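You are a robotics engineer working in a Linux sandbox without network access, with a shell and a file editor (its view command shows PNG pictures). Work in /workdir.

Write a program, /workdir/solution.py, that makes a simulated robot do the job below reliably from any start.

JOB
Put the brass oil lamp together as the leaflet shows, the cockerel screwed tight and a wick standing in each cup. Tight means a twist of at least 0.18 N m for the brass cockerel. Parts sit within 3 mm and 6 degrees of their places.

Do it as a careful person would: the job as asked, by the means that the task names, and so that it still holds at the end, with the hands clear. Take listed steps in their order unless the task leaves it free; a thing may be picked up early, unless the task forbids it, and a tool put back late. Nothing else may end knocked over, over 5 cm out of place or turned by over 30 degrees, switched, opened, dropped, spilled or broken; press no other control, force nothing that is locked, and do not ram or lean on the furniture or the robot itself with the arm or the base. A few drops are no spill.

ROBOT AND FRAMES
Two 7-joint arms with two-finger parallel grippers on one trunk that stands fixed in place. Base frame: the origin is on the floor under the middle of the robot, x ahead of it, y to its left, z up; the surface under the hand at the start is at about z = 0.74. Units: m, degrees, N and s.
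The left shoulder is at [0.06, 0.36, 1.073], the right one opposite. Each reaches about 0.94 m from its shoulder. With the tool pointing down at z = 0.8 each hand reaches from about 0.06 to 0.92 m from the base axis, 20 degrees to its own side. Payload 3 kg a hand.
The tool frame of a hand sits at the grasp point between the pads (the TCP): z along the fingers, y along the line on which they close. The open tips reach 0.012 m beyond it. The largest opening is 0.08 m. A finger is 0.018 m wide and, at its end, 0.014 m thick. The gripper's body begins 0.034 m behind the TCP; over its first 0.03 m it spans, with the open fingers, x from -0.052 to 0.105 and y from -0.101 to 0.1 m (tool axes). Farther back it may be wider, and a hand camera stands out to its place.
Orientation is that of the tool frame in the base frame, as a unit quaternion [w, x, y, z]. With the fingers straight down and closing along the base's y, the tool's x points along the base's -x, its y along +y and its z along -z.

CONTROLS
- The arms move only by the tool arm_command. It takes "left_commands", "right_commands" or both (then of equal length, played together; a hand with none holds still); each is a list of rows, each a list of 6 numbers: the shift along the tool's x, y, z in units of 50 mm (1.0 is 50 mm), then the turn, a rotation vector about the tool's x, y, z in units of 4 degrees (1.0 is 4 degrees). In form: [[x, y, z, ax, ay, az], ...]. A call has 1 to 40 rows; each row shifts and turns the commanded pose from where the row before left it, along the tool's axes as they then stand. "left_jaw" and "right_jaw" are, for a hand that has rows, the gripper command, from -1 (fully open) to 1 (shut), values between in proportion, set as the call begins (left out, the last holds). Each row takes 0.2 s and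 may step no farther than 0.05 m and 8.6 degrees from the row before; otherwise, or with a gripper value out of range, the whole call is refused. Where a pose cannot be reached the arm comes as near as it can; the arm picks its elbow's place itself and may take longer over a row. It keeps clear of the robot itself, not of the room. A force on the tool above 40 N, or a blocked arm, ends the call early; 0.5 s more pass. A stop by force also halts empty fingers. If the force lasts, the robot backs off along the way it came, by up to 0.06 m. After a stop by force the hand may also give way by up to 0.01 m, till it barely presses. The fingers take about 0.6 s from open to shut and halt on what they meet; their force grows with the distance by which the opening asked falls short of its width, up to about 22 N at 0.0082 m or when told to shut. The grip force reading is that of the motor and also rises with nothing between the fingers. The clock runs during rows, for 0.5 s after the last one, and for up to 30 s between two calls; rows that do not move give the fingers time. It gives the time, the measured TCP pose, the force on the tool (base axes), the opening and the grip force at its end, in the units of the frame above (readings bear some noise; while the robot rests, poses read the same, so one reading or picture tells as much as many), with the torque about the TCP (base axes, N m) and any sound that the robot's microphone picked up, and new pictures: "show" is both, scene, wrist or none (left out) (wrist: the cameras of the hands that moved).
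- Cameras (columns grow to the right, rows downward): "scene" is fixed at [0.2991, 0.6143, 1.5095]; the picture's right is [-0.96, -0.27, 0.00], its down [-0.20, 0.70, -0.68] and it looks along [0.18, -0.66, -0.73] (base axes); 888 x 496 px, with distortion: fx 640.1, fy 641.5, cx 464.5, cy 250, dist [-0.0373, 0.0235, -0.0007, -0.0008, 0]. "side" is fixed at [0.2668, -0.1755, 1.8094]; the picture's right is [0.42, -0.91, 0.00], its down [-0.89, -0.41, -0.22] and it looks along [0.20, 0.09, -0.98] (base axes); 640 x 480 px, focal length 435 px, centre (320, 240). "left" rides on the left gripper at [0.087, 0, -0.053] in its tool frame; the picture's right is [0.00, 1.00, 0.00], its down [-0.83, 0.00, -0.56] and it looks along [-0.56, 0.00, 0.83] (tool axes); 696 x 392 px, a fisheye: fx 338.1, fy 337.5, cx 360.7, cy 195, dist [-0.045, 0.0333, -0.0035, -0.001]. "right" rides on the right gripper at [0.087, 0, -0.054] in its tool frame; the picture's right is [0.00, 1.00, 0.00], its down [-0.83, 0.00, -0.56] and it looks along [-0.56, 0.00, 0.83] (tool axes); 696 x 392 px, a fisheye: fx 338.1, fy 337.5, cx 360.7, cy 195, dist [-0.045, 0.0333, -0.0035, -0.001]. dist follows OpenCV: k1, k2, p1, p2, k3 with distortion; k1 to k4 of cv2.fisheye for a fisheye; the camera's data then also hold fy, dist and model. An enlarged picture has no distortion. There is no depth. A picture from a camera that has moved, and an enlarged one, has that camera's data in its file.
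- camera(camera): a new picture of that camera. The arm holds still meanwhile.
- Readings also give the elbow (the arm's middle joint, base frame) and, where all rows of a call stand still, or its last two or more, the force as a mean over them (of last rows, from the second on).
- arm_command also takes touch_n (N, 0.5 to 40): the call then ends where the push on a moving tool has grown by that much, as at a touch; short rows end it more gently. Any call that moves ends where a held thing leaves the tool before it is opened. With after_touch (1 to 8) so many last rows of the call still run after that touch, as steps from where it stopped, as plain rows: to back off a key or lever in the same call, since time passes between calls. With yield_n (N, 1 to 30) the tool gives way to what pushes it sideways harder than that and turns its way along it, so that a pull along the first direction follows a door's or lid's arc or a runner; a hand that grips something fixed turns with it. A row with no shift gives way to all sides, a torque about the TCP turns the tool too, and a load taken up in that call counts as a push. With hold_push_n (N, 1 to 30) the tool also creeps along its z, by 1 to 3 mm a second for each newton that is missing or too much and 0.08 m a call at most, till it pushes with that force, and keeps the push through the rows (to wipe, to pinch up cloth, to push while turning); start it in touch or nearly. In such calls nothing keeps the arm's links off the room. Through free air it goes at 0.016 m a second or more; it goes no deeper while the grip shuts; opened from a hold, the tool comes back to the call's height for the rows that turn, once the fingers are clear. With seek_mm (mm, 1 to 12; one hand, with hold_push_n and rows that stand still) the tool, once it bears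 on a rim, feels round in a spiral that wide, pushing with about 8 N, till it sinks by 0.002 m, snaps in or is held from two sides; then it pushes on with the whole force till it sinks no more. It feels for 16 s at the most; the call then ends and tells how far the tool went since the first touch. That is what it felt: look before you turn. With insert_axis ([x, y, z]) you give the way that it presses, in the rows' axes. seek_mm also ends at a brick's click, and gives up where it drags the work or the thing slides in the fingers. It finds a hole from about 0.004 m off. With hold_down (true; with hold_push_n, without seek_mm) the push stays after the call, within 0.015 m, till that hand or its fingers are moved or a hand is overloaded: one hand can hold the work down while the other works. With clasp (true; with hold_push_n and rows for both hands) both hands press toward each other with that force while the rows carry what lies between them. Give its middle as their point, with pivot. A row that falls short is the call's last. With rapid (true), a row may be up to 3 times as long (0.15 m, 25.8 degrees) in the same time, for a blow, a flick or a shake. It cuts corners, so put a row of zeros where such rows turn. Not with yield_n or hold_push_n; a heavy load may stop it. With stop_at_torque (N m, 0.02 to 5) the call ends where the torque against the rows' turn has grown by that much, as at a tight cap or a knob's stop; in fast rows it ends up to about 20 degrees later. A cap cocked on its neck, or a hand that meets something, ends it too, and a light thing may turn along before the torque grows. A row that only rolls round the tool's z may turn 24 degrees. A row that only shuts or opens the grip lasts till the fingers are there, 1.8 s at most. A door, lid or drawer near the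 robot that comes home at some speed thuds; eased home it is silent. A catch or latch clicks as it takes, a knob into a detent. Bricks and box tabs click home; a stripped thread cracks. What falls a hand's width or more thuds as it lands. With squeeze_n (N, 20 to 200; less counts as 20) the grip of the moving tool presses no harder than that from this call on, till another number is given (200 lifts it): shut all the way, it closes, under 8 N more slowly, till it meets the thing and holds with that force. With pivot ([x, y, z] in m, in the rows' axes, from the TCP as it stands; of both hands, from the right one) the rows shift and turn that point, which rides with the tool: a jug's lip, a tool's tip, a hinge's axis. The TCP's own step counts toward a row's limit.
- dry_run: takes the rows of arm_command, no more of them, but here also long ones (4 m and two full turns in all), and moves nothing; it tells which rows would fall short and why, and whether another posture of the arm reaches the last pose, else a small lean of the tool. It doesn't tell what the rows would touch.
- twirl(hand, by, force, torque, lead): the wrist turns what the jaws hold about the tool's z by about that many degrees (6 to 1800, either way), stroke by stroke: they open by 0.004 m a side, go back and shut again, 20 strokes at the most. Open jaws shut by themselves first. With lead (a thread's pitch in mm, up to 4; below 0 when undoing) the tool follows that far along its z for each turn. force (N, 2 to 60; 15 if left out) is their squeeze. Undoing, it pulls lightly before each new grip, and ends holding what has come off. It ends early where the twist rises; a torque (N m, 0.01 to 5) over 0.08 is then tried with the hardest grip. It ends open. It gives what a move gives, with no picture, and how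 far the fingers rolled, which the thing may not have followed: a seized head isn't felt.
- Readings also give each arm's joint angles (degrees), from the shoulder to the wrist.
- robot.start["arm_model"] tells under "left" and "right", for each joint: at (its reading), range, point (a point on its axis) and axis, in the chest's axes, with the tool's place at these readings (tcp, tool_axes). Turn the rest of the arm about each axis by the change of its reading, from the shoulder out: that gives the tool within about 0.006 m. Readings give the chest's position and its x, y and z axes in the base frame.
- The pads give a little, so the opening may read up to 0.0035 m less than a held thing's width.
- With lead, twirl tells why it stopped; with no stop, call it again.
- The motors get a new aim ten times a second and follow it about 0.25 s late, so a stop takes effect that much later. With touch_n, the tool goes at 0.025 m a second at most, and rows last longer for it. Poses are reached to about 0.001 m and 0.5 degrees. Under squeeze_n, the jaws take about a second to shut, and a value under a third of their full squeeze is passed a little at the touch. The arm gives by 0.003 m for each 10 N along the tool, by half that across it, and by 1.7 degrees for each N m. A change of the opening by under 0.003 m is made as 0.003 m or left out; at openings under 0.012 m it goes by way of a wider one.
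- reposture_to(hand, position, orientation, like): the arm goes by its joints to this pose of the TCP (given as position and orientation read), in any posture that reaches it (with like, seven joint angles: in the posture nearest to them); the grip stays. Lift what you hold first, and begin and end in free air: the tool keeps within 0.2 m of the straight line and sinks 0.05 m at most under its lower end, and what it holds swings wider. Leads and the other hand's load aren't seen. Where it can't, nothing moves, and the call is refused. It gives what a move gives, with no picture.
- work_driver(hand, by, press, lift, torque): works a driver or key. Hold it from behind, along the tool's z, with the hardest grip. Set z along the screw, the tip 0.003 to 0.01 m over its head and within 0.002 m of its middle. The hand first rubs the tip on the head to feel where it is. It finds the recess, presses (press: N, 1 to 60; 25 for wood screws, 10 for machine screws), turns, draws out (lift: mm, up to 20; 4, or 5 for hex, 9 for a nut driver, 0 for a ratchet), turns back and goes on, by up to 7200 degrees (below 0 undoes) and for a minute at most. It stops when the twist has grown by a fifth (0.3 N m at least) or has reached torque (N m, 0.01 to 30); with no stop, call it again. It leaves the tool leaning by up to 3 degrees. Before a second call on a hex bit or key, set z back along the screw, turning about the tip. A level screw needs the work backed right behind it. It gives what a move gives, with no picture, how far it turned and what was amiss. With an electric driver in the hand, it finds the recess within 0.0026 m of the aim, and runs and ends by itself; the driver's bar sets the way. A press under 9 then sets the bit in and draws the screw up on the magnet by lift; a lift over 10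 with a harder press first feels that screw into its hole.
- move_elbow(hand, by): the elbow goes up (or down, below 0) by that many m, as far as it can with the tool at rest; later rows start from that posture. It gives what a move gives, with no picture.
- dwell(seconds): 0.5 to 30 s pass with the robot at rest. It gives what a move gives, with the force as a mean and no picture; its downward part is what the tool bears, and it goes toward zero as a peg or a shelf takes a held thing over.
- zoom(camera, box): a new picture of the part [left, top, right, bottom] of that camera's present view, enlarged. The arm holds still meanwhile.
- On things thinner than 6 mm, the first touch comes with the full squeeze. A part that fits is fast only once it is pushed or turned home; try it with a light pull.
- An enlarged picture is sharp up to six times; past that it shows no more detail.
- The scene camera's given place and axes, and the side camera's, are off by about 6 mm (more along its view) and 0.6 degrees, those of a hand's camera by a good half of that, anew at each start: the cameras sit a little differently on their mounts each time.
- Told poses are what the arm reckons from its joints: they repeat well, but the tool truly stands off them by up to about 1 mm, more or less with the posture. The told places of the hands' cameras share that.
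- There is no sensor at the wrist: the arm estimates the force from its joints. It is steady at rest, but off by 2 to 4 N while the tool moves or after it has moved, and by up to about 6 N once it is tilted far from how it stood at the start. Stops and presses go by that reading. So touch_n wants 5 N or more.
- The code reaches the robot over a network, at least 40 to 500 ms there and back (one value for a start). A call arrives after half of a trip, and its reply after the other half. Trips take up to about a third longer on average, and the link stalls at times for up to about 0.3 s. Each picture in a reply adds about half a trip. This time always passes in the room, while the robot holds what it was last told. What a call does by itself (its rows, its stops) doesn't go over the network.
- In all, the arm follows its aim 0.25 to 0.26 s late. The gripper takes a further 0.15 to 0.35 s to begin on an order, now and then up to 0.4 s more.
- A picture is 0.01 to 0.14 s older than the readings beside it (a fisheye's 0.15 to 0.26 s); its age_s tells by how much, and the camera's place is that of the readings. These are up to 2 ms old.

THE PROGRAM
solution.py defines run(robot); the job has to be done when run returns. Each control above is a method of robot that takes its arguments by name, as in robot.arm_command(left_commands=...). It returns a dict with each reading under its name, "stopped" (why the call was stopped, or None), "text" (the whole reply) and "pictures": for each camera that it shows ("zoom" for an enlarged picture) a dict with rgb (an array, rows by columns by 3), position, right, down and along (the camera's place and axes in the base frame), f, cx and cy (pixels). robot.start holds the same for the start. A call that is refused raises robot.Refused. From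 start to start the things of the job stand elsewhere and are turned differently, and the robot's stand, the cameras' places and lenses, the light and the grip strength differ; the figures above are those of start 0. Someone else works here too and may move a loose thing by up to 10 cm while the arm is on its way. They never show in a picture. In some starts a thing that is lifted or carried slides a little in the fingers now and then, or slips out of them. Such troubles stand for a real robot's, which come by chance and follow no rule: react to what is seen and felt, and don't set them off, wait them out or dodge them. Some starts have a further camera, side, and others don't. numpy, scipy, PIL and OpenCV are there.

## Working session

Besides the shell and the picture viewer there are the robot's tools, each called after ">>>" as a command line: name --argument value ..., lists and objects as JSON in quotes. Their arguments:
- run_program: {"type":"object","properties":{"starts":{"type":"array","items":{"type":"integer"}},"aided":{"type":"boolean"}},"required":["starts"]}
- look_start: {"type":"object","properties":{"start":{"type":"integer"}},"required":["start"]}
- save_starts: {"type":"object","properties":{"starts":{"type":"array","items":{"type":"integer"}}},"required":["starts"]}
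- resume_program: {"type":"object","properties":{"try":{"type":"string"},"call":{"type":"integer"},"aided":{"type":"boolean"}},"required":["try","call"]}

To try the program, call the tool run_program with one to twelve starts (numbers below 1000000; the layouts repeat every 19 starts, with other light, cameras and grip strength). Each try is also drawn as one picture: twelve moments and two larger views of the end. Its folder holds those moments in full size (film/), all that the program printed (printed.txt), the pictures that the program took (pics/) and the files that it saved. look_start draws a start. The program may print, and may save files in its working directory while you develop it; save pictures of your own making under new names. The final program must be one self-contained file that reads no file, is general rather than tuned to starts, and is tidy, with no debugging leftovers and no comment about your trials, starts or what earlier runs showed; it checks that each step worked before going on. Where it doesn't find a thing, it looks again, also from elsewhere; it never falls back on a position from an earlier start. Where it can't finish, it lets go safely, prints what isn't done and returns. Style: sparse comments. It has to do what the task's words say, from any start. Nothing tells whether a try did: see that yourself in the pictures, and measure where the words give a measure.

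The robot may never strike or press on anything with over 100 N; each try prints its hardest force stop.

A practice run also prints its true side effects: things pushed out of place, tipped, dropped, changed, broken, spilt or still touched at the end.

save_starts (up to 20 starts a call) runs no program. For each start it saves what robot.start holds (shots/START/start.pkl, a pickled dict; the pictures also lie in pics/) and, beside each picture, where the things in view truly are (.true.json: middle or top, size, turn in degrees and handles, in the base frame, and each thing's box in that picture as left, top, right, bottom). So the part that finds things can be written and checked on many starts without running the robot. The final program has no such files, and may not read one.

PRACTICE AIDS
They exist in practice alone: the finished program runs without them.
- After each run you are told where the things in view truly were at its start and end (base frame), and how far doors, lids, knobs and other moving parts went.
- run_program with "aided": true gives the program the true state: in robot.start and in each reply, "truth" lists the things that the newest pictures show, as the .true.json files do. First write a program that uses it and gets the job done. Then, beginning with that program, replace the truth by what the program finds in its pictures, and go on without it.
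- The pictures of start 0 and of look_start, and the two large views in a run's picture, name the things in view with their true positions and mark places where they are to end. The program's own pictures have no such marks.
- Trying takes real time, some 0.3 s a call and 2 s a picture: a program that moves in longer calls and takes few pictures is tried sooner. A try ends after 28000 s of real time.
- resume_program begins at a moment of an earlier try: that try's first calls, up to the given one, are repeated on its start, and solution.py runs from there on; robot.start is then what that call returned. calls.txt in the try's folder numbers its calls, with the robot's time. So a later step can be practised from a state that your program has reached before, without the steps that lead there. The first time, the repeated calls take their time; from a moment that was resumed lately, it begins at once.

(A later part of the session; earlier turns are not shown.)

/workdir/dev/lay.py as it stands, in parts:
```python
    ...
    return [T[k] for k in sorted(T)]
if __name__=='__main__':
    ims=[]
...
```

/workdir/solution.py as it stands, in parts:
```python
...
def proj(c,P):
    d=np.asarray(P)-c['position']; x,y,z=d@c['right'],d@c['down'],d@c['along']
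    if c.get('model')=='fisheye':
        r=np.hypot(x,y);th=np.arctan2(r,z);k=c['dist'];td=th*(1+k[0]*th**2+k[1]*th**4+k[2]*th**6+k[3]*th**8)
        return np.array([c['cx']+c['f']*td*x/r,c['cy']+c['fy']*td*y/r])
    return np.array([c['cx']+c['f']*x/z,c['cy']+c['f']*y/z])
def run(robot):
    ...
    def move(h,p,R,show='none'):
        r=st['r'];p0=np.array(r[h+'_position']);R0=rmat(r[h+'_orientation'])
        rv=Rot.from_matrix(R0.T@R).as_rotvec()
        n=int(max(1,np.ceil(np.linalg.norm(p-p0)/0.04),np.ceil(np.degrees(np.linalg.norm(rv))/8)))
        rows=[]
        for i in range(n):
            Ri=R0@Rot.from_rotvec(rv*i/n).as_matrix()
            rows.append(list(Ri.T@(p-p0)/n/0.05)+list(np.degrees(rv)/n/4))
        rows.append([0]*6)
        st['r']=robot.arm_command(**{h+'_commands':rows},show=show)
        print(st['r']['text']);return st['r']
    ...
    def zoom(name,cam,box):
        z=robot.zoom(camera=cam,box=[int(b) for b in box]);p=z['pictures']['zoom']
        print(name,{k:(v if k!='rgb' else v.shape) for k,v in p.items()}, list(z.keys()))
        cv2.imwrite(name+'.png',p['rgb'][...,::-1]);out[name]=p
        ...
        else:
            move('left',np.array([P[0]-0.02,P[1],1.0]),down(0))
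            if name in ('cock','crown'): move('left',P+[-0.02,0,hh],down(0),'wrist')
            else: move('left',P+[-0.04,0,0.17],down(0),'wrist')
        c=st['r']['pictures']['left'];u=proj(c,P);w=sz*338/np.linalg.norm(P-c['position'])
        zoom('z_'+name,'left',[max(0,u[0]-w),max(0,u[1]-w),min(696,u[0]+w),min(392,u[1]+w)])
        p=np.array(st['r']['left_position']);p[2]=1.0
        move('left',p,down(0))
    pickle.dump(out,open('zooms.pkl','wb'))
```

View /workdir/dev/a.jpg

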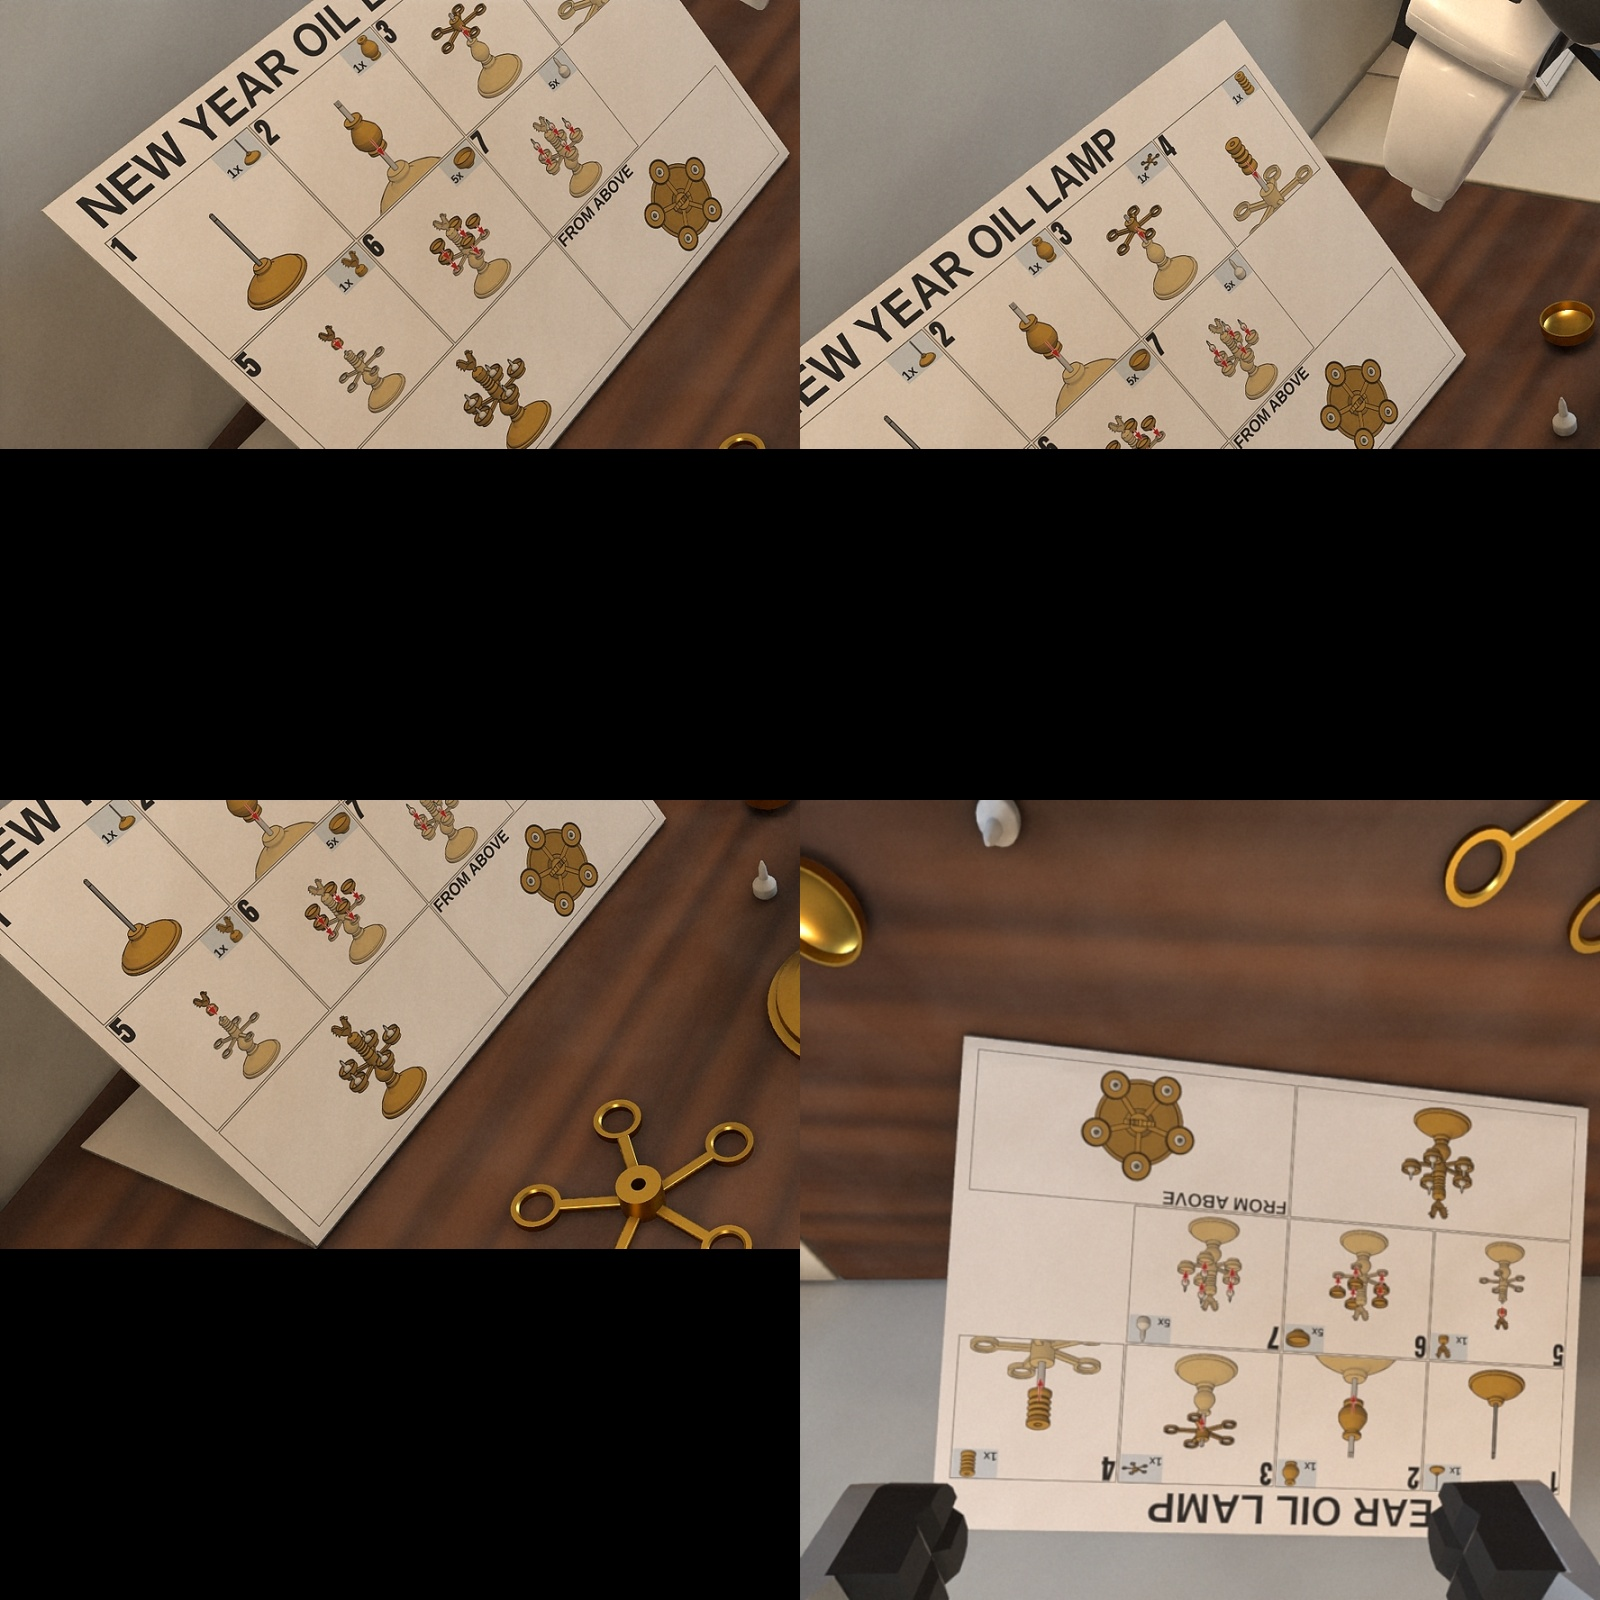

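View /workdir/dev/b.jpg

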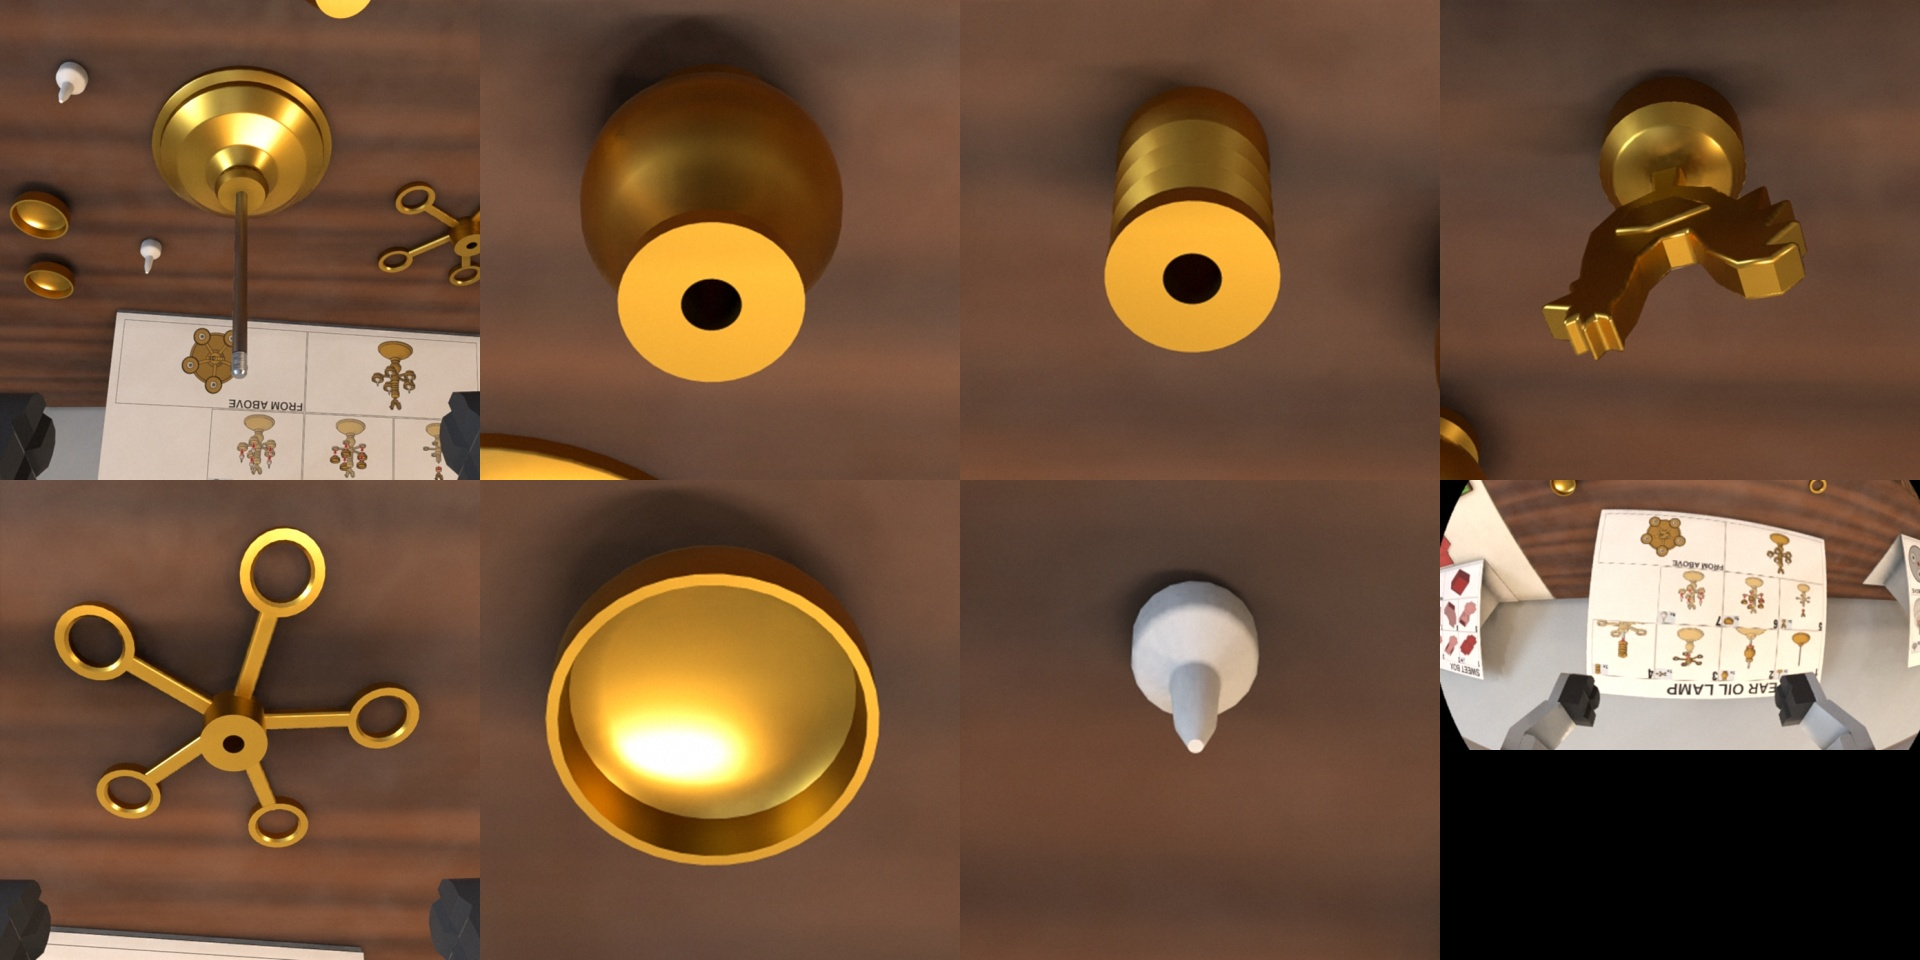

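```bash
cd /workdir; cat > dev/base.py <<'E'
import numpy as np, cv2, pickle, time
from scipy.spatial.transform import Rotation as Rot
def rmat(q): return Rot.from_quat([q[1],q[2],q[3],q[0]]).as_matrix()
def down(yaw=0,tilt=0):
    return Rot.from_euler('z',yaw,degrees=True).as_matrix()@Rot.from_euler('y',tilt,degrees=True).as_matrix()@np.diag([-1.,1,-1])
def proj(c,P):
    d=np.asarray(P)-c['position']; x,y,z=d@c['right'],d@c['down'],d@c['along']
    if c.get('model')=='fisheye':
        r=np.hypot(x,y);th=np.arctan2(r,z);k=c['dist'];td=th*(1+k[0]*th**2+k[1]*th**4+k[2]*th**6+k[3]*th**8)
        return np.array([c['cx']+c['f']*td*x/r,c['cy']+c['fy']*td*y/r])
    return np.array([c['cx']+c['f']*x/z,c['cy']+c['f']*y/z])
class B:
    def __init__(s,robot):
        s.robot=robot;s.r=robot.start;s.out={};s.cams={k:v for k,v in robot.start.get('pictures',{}).items()}
    def pose(s,h): return np.array(s.r[h+'_position']),rmat(s.r[h+'_orientation'])
    def rep(s,h,tag=''):
        r=s.r;print(tag,h,r['time'],r[h+'_position'],r[h+'_orientation'],'F',r[h+'_ft_force'],'M',r[h+'_moment'],'gap',r[h+'_finger_gap'],r[h+'_grip_force'],r['stopped'],[k for k in r if k not in s.robot.start and 'allow' not in k and k!='truth'])
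    def cmd(s,h,rows,tag='',**kw):
        if 'jaw' in kw: kw[h+'_jaw']=kw.pop('jaw')
        s.r=s.robot.arm_command(**{h+'_commands':rows},**kw);s.cams.update(s.r.get('pictures') or {});s.rep(h,tag);return s.r
    def move(s,h,p,R=None,step=0.04,tag='',**kw):
        p=np.array(p,float);p0,R0=s.pose(h)
        if R is None:R=R0
        rv=Rot.from_matrix(R0.T@R).as_rotvec()
        n=int(max(1,np.ceil(np.linalg.norm(p-p0)/step),np.ceil(np.degrees(np.linalg.norm(rv))/8)))
        rows=[]
        for i in range(n):
            Ri=R0@Rot.from_rotvec(rv*i/n).as_matrix()
            rows.append(list(Ri.T@(p-p0)/n/0.05)+list(np.degrees(rv)/n/4))
        rows.append([0]*6)
        return s.cmd(h,rows,tag=tag+str(np.round(p,4)),**kw)
    def jaw(s,h,gap,**kw): return s.cmd(h,[[0]*6],jaw=float(np.clip(1-gap/0.04,-1,1)),tag='jaw',**kw)
    def cam(s,c):
        s.cams[c]=s.robot.camera(camera=c)['pictures'][c];return s.cams[c]
    def campose(s,h):
        return s.cam(h)
    def zoom(s,name,cam,P,rad,c=None):
        c=c or s.cams[cam];u=proj(c,P);w=rad*c['f']/np.linalg.norm(np.asarray(P)-c['position'])
        H,W=c['rgb'].shape[:2]
        box=[max(0,u[0]-w),max(0,u[1]-w),min(W,u[0]+w),min(H,u[1]+w)]
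        z=s.robot.zoom(camera=cam,box=[int(b) for b in box]);p=z['pictures']['zoom']
        cv2.imwrite(name+'.png',p['rgb'][...,::-1]);p=dict(p);p['r']={k:v for k,v in s.r.items() if k not in('pictures','text')};s.out[name]=p
    def save(s): pickle.dump(s.out,open('zooms.pkl','wb'))
E
cat dev/base.py > solution.py; cat >> solution.py <<'E'
def run(robot):
    b=B(robot);h='left';sc=robot.start['pictures']['scene']
    b.move(h,[0.66,-0.02,1.0],down(0,-25),show='wrist')
    c=b.cams[h]
    for i,box in enumerate([[200,40,380,170],[360,40,540,170],[200,140,380,290],[360,140,540,290]]):
        z=robot.zoom(camera=h,box=box)['pictures']['zoom'];cv2.imwrite(f'leaf{i}.png',z['rgb'][...,::-1])
    b.move(h,[0.45,0,1.05],down(0))
    b.move(h,[0.44,-0.005,0.97],down(0,-45),show='wrist')
    b.zoom('tip',h,[0.524,-0.005,0.912],0.03)
    b.move(h,[0.40,-0.005,0.92],down(0,-35),show='wrist')
    b.zoom('foot1',h,[0.524,-0.005,0.83],0.11)
    b.zoom('foot2',h,[0.524,-0.005,0.77],0.075)
    b.move(h,[0.42,0.0,1.05],down(0))
    Pshow=sc['position']+0.42*sc['along']
    for name,P,zg,yaw,g in [('bulb',[0.392,0.044],0.786,0,0.06),('rib',[0.366,-0.02],0.778,0,0.05),('cock',[0.305,0.11],0.795,-74,0.04),('crown',[0.599,0.192],0.761,0,0.05),('cup',[0.358,-0.107],0.762,-20,0.06),('wick',[0.463,-0.113],0.772,60,0.03)]:
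        R=down(yaw)
        b.move(h,P+[1.02],R,jaw=1-g/0.04,tag=name)
        b.move(h,P+[zg+0.05],R)
        b.move(h,P+[zg],R,step=0.01,show='wrist')
        b.jaw(h,0);b.cmd(h,[[0]*6]*3,show='wrist')
        b.move(h,P+[1.05],R)
        b.move(h,Pshow-[0,0,0.03],down(0))
        zt=sc['down'];yt=-sc['right'] if name!='wick' else -sc['right']
        # closing line along the view, so that the fingers hide little of the profile
        for k,(zt,yt) in enumerate([(sc['down'],sc['right']),(Rot.from_rotvec(-0.8*sc['right']).apply(sc['down']),sc['right'])]):
            if zt[2]<-0.75: zt=Rot.from_rotvec(0.8*sc['right']).apply(sc['down'])
            Rs=np.column_stack([np.cross(yt,zt),yt,zt])
            b.move(h,Pshow,Rs)
            p,Rm=b.pose(h)
            b.zoom(f'{name}{k}','scene',p+Rm[:,2]*(zg-0.74)*0.6,0.09 if name=='crown' else 0.04)
            if name=='wick' and k==0: b.zoom('handy','scene',p-Rm[:,2]*0.06,0.15)
        if name in('wick','cock'):
            zt,yt=sc['down'],-sc['along']
            Rs=np.column_stack([np.cross(yt,zt),yt,zt])
            if Rs[2,0]<-2: pass
            b.move(h,Pshow,Rs);p,Rm=b.pose(h)
            b.zoom(f'{name}2','scene',p+Rm[:,2]*(zg-0.74)*0.4,0.05)
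            if name=='wick': b.zoom('handx','scene',p-Rm[:,2]*0.06,0.15)
        b.move(h,Pshow-[0,0,0.03],down(0))
        b.move(h,P+[1.05],R)
        b.move(h,P+[zg+0.03],R)
        b.move(h,P+[zg+0.0005],R,step=0.005)
        b.jaw(h,g)
        b.move(h,P+[1.02],R)
        b.save()
E
```

```text
(no output)
```

>>> run_program --starts '[0]' --aided true

```text
start 0: the program ran to its end; ended at 253 s after 120 calls; force stops 0; side effects: none; picture: runs/003_start0/film.png
truly, at the start (base frame, m): lamp foot middle [0.524, -0.005, 0.831], turned 175.0 degrees; bulbous stem middle [0.392, 0.044, 0.768], turned 140.0 degrees; five-armed crown middle [0.599, 0.192, 0.751], turned 74.0 degrees; ribbed stem middle [0.366, -0.02, 0.761], turned 21.0 degrees; oil cup middle [0.659, -0.188, 0.751], turned 59.0 degrees; cotton wick middle [0.626, -0.089, 0.757], turned -165.0 degrees; oil cup middle [0.349, -0.237, 0.751], turned 101.0 degrees; cotton wick middle [0.427, -0.231, 0.757], turned 33.0 degrees; oil cup middle [0.358, -0.107, 0.751], turned 69.0 degrees; cotton wick middle [0.544, -0.3, 0.757], turned 96.0 degrees; oil cup middle [0.574, -0.167, 0.751], turned 7.0 degrees; cotton wick middle [0.463, -0.113, 0.757], turned -157.0 degrees; oil cup middle [0.53, -0.242, 0.751], turned 3.0 degrees; cotton wick middle [0.588, -0.243, 0.757], turned 151.0 degrees; brass cockerel middle [0.305, 0.11, 0.774], turned -74.0 degrees; biscuit middle [0.459, -0.439, 0.756], turned -90.0 degrees
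truly, at the end (base frame, m): lamp foot middle [0.524, -0.005, 0.831], turned 175.0 degrees; bulbous stem middle [0.327, 0.065, 0.768], turned 144.0 degrees; five-armed crown middle [0.599, 0.194, 0.751], turned 73.0 degrees; ribbed stem middle [0.366, -0.02, 0.761], turned 21.0 degrees; oil cup middle [0.659, -0.188, 0.751], turned 59.0 degrees; cotton wick middle [0.626, -0.089, 0.757], turned -165.0 degrees; oil cup middle [0.349, -0.237, 0.751], turned 101.0 degrees; cotton wick middle [0.427, -0.231, 0.757], turned 33.0 degrees; oil cup middle [0.359, -0.107, 0.751], turned 64.0 degrees; cotton wick middle [0.544, -0.3, 0.757], turned 96.0 degrees; oil cup middle [0.574, -0.167, 0.751], turned 7.0 degrees; cotton wick middle [0.463, -0.113, 0.757], turned -132.0 degrees; oil cup middle [0.53, -0.242, 0.751], turned 3.0 degrees; cotton wick middle [0.588, -0.243, 0.757], turned 151.0 degrees; brass cockerel middle [0.306, 0.109, 0.774], turned -74.0 degrees; biscuit middle [0.459, -0.439, 0.756], turned -90.0 degrees
 [0.4635, -0.1129, 1.0199] [0.001, -0.498, 0.867, -0.002] F [0.1, 0.2, -1.8] M [-0.06, -0.27, -0.05] gap 0.0301 0.0 None []
[ 0.463 -0.113  0.822] left 215.0 [0.4617, -0.1138, 0.8222] [-0.001, -0.5, 0.866, 0.002] F [0.5, 1.3, -0.5] M [-0.08, -0.01, 0.01] gap 0.0301 0.1 None []
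[ 0.463 -0.113  0.772] left 217.2 [0.4633, -0.1131, 0.7715] [-0.001, -0.501, 0.866, 0.001] F [-0.2, 0.3, -0.5] M [-0.14, -0.13, -0.08] gap 0.0301 0.0 None []
jaw left 218.8 [0.4633, -0.1131, 0.7716] [0.0, -0.501, 0.866, 0.001] F [-0.1, 0.3, -0.6] M [-0.15, -0.12, -0.1] gap 0.0048 22.1 None ['left_mean force', 'right_mean force']
 left 220.2 [0.4633, -0.1131, 0.7716] [-0.001, -0.501, 0.866, 0.001] F [-0.1, 0.2, -0.6] M [-0.14, -0.11, -0.09] gap 0.0048 21.6 None ['left_mean force', 'right_mean force']
[ 0.463 -0.113  1.05 ] left 222.7 [0.4618, -0.112, 1.0501] [0.0, -0.501, 0.866, -0.002] F [0.0, 1.9, -2.0] M [-0.25, -0.12, -0.03] gap 0.0048 21.9 None []
[0.3761 0.3373 1.1733] left 226.1 [0.3773, 0.3376, 1.1735] [0.002, 0.0, 1.0, 0.003] F [0.7, -0.4, -1.8] M [-0.1, -0.09, -0.16] gap 0.0048 22.5 None []
[0.3761 0.3373 1.2033] left 230.1 [0.3754, 0.3367, 1.2038] [-0.238, 0.729, -0.56, -0.315] F [-0.4, 1.1, -1.3] M [-0.1, -0.05, -0.29] gap 0.0048 22.4 None []
[0.3761 0.3373 1.2033] left 233.3 [0.3764, 0.3375, 1.2034] [0.437, -0.552, 0.413, 0.577] F [-2.0, 2.5, -1.5] M [-0.05, 0.08, -0.32] gap 0.0048 20.9 None []
[0.3761 0.3373 1.2033] left 237.4 [0.3767, 0.3374, 1.203] [-0.054, -0.124, 0.91, 0.393] F [-1.4, 1.0, -0.4] M [-0.21, -0.11, -0.32] gap 0.0048 22.3 None []
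[0.3761 0.3373 1.1733] left 240.8 [0.3752, 0.3372, 1.1736] [-0.001, 0.0, 1.0, 0.0] F [0.7, 0.8, -0.5] M [-0.02, 0.03, -0.06] gap 0.0048 22.0 None []
[ 0.463 -0.113  1.05 ] left 244.3 [0.4617, -0.1128, 1.0492] [0.002, -0.499, 0.866, 0.001] F [0.8, 2.2, -0.4] M [-0.41, -0.06, -0.07] gap 0.0048 21.6 None []
[ 0.463 -0.113  0.802] left 246.7 [0.4633, -0.1135, 0.8027] [0.0, -0.499, 0.866, -0.001] F [0.7, 0.8, -0.4] M [-0.09, 0.09, -0.11] gap 0.0047 22.0 None []
[ 0.463  -0.113   0.7725] left 249.1 [0.4629, -0.1132, 0.7723] [0.0, -0.499, 0.866, -0.001] F [0.7, 0.9, -1.2] M [-0.11, 0.04, 0.15] gap 0.0047 21.9 None []
jaw left 250.5 [0.4629, -0.1133, 0.7724] [0.0, -0.499, 0.866, -0.001] F [0.7, 0.8, -1.1] M [-0.11, 0.02, 0.13] gap 0.0297 0.0 None ['left_mean force', 'right_mean force']
[ 0.463 -0.113  1.02 ] left 252.9 [0.4632, -0.1133, 1.0206] [0.0, -0.499, 0.866, -0.001] F [1.0, 1.3, -2.8] M [-0.17, 0.07, 0.03] gap 0.0297 0.0 None []
```

```bash
cd /workdir; ls runs; cat > dev/sheet.py <<'E'
import cv2,numpy as np,sys
def sheet(paths,out,cols=4,w=480,h=400):
    ims=[]
    for p in paths:
        im=cv2.imread(p) if isinstance(p,str) else p
        o=np.zeros((h,w,3),np.uint8)
        if im is not None:
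            s=min(w/im.shape[1],h/im.shape[0]);im=cv2.resize(im,None,fx=s,fy=s,interpolation=cv2.INTER_AREA)
            o[:min(h,im.shape[0]),:min(w,im.shape[1])]=im[:h,:w]
        if isinstance(p,str): cv2.putText(o,p.split('/')[-1][:-4],(4,16),0,0.55,(0,255,0),1)
        ims.append(o)
    while len(ims)%cols: ims.append(ims[0]*0)
    cv2.imwrite(out,np.vstack([np.hstack(ims[i:i+cols]) for i in range(0,len(ims),cols)]))
if __name__=='__main__':
    sheet(sys.argv[5:],sys.argv[1],int(sys.argv[2]),int(sys.argv[3]),int(sys.argv[4]))
E
```

```text
002_start0
003_start0
```

```bash
cd /workdir/runs/003_start0; grep -E "jaw|^(bulb|rib|cock|crown|cup|wick)" printed.txt | cut -c1-190; python3 ../../dev/sheet.py /workdir/dev/a.jpg 3 640 360 bulb0.png bulb1.png rib0.png rib1.png cock0.png cock1.png cock2.png crown0.png crown1.png cup0.png cup1.png wick0.png wick2.png handx.png handy.png;  python3 ../../dev/sheet.py /workdir/dev/b.jpg 3 640 500 leaf0.png leaf1.png leaf2.png leaf3.png tip.png foot1.png
```

```text
bulb[0.392 0.044 1.02 ] left 15.5 [0.3926, 0.0452, 1.0204] [0.0, 0.002, 1.0, 0.0] F [0.8, 0.5, -0.6] M [-0.17, -0.11, -0.02] gap 0.06 0.0 None []
jaw left 21.6 [0.3939, 0.0432, 0.7924] [0.001, -0.003, 1.0, 0.0] F [1.0, 3.5, 11.3] M [-0.11, 0.08, -0.23] gap 0.0265 21.9 None ['left_mean force', 'right_mean force']
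jaw left 49.2 [0.3929, 0.0446, 0.7924] [0.002, -0.003, 1.0, 0.001] F [1.2, 0.1, 0.7] M [-0.07, 0.29, 0.25] gap 0.0596 0.1 None ['left_mean force', 'right_mean force']
rib[ 0.366 -0.02   1.02 ] left 52.8 [0.3661, -0.0206, 1.0204] [-0.002, 0.002, 1.0, 0.002] F [0.5, 1.3, -0.8] M [-0.29, 0.04, -0.15] gap 0.0496 0.1 None []
jaw left 59.0 [0.3661, -0.0198, 0.7779] [-0.001, 0.002, 1.0, -0.003] F [0.1, 0.0, -1.0] M [-0.17, 0.05, 0.04] gap 0.0264 22.0 None ['left_mean force', 'right_mean force']
jaw left 86.9 [0.3664, -0.0201, 0.7781] [-0.001, 0.001, 1.0, -0.001] F [0.7, 1.2, 0.3] M [-0.22, -0.13, 0.11] gap 0.0504 0.0 None ['left_mean force', 'right_mean force']
cock[0.305 0.11  1.02 ] left 92.3 [0.3047, 0.1095, 1.0192] [0.001, 0.6, 0.8, -0.001] F [1.6, -0.1, -1.8] M [-0.16, -0.11, 0.01] gap 0.0404 0.1 None []
jaw left 98.4 [0.3048, 0.1108, 0.7944] [0.0, 0.6, 0.8, 0.002] F [1.0, 0.2, -0.4] M [-0.25, -0.09, -0.05] gap 0.0079 21.8 None ['left_mean force', 'right_mean force']
jaw left 128.1 [0.3051, 0.1101, 0.7951] [0.001, 0.603, 0.798, -0.002] F [0.9, 1.7, 0.1] M [-0.3, 0.06, -0.05] gap 0.0399 0.2 None ['left_mean force', 'right_mean force']
crown[0.599 0.192 1.02 ] left 133.3 [0.5991, 0.1914, 1.0205] [-0.001, 0.002, 1.0, 0.001] F [-0.4, 1.3, -1.3] M [-0.21, -0.05, -0.06] gap 0.0499 0.0 None []
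jaw left 139.3 [0.5994, 0.192, 0.7605] [0.0, -0.004, 1.0, 0.001] F [1.1, 0.7, -1.1] M [-0.29, 0.08, 0.07] gap 0.0266 22.0 None ['left_mean force', 'right_mean force']
jaw left 166.7 [0.5991, 0.1922, 0.7613] [-0.002, -0.001, 1.0, -0.001] F [0.7, 0.6, 0.0] M [-0.11, -0.05, 0.0] gap 0.0495 0.0 None ['left_mean force', 'right_mean force']
cup[ 0.358 -0.107  1.02 ] left 172.1 [0.3582, -0.1068, 1.0199] [0.003, 0.175, 0.985, 0.0] F [1.5, 1.1, -2.4] M [-0.1, 0.12, -0.13] gap 0.0595 0.1 None []
jaw left 178.4 [0.3585, -0.1067, 0.7625] [0.001, 0.174, 0.985, -0.002] F [0.9, 1.7, -0.9] M [-0.37, 0.11, -0.07] gap 0.0434 21.3 None ['left_mean force', 'right_mean force']
jaw left 207.5 [0.359, -0.1076, 0.7629] [-0.002, 0.174, 0.985, -0.002] F [0.1, 1.9, -0.3] M [-0.24, -0.12, -0.21] gap 0.0601 0.1 None ['left_mean force', 'right_mean force']
wick[ 0.463 -0.113  1.02 ] left 212.9 [0.4635, -0.1129, 1.0199] [0.001, -0.498, 0.867, -0.002] F [0.1, 0.2, -1.8] M [-0.06, -0.27, -0.05] gap 0.0301 0.0 None []
jaw left 218.8 [0.4633, -0.1131, 0.7716] [0.0, -0.501, 0.866, 0.001] F [-0.1, 0.3, -0.6] M [-0.15, -0.12, -0.1] gap 0.0048 22.1 None ['left_mean force', 'right_mean force']
jaw left 250.5 [0.4629, -0.1133, 0.7724] [0.0, -0.499, 0.866, -0.001] F [0.7, 0.8, -1.1] M [-0.11, 0.02, 0.13] gap 0.0297 0.0 None ['left_mean force', 'right_mean force']
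```

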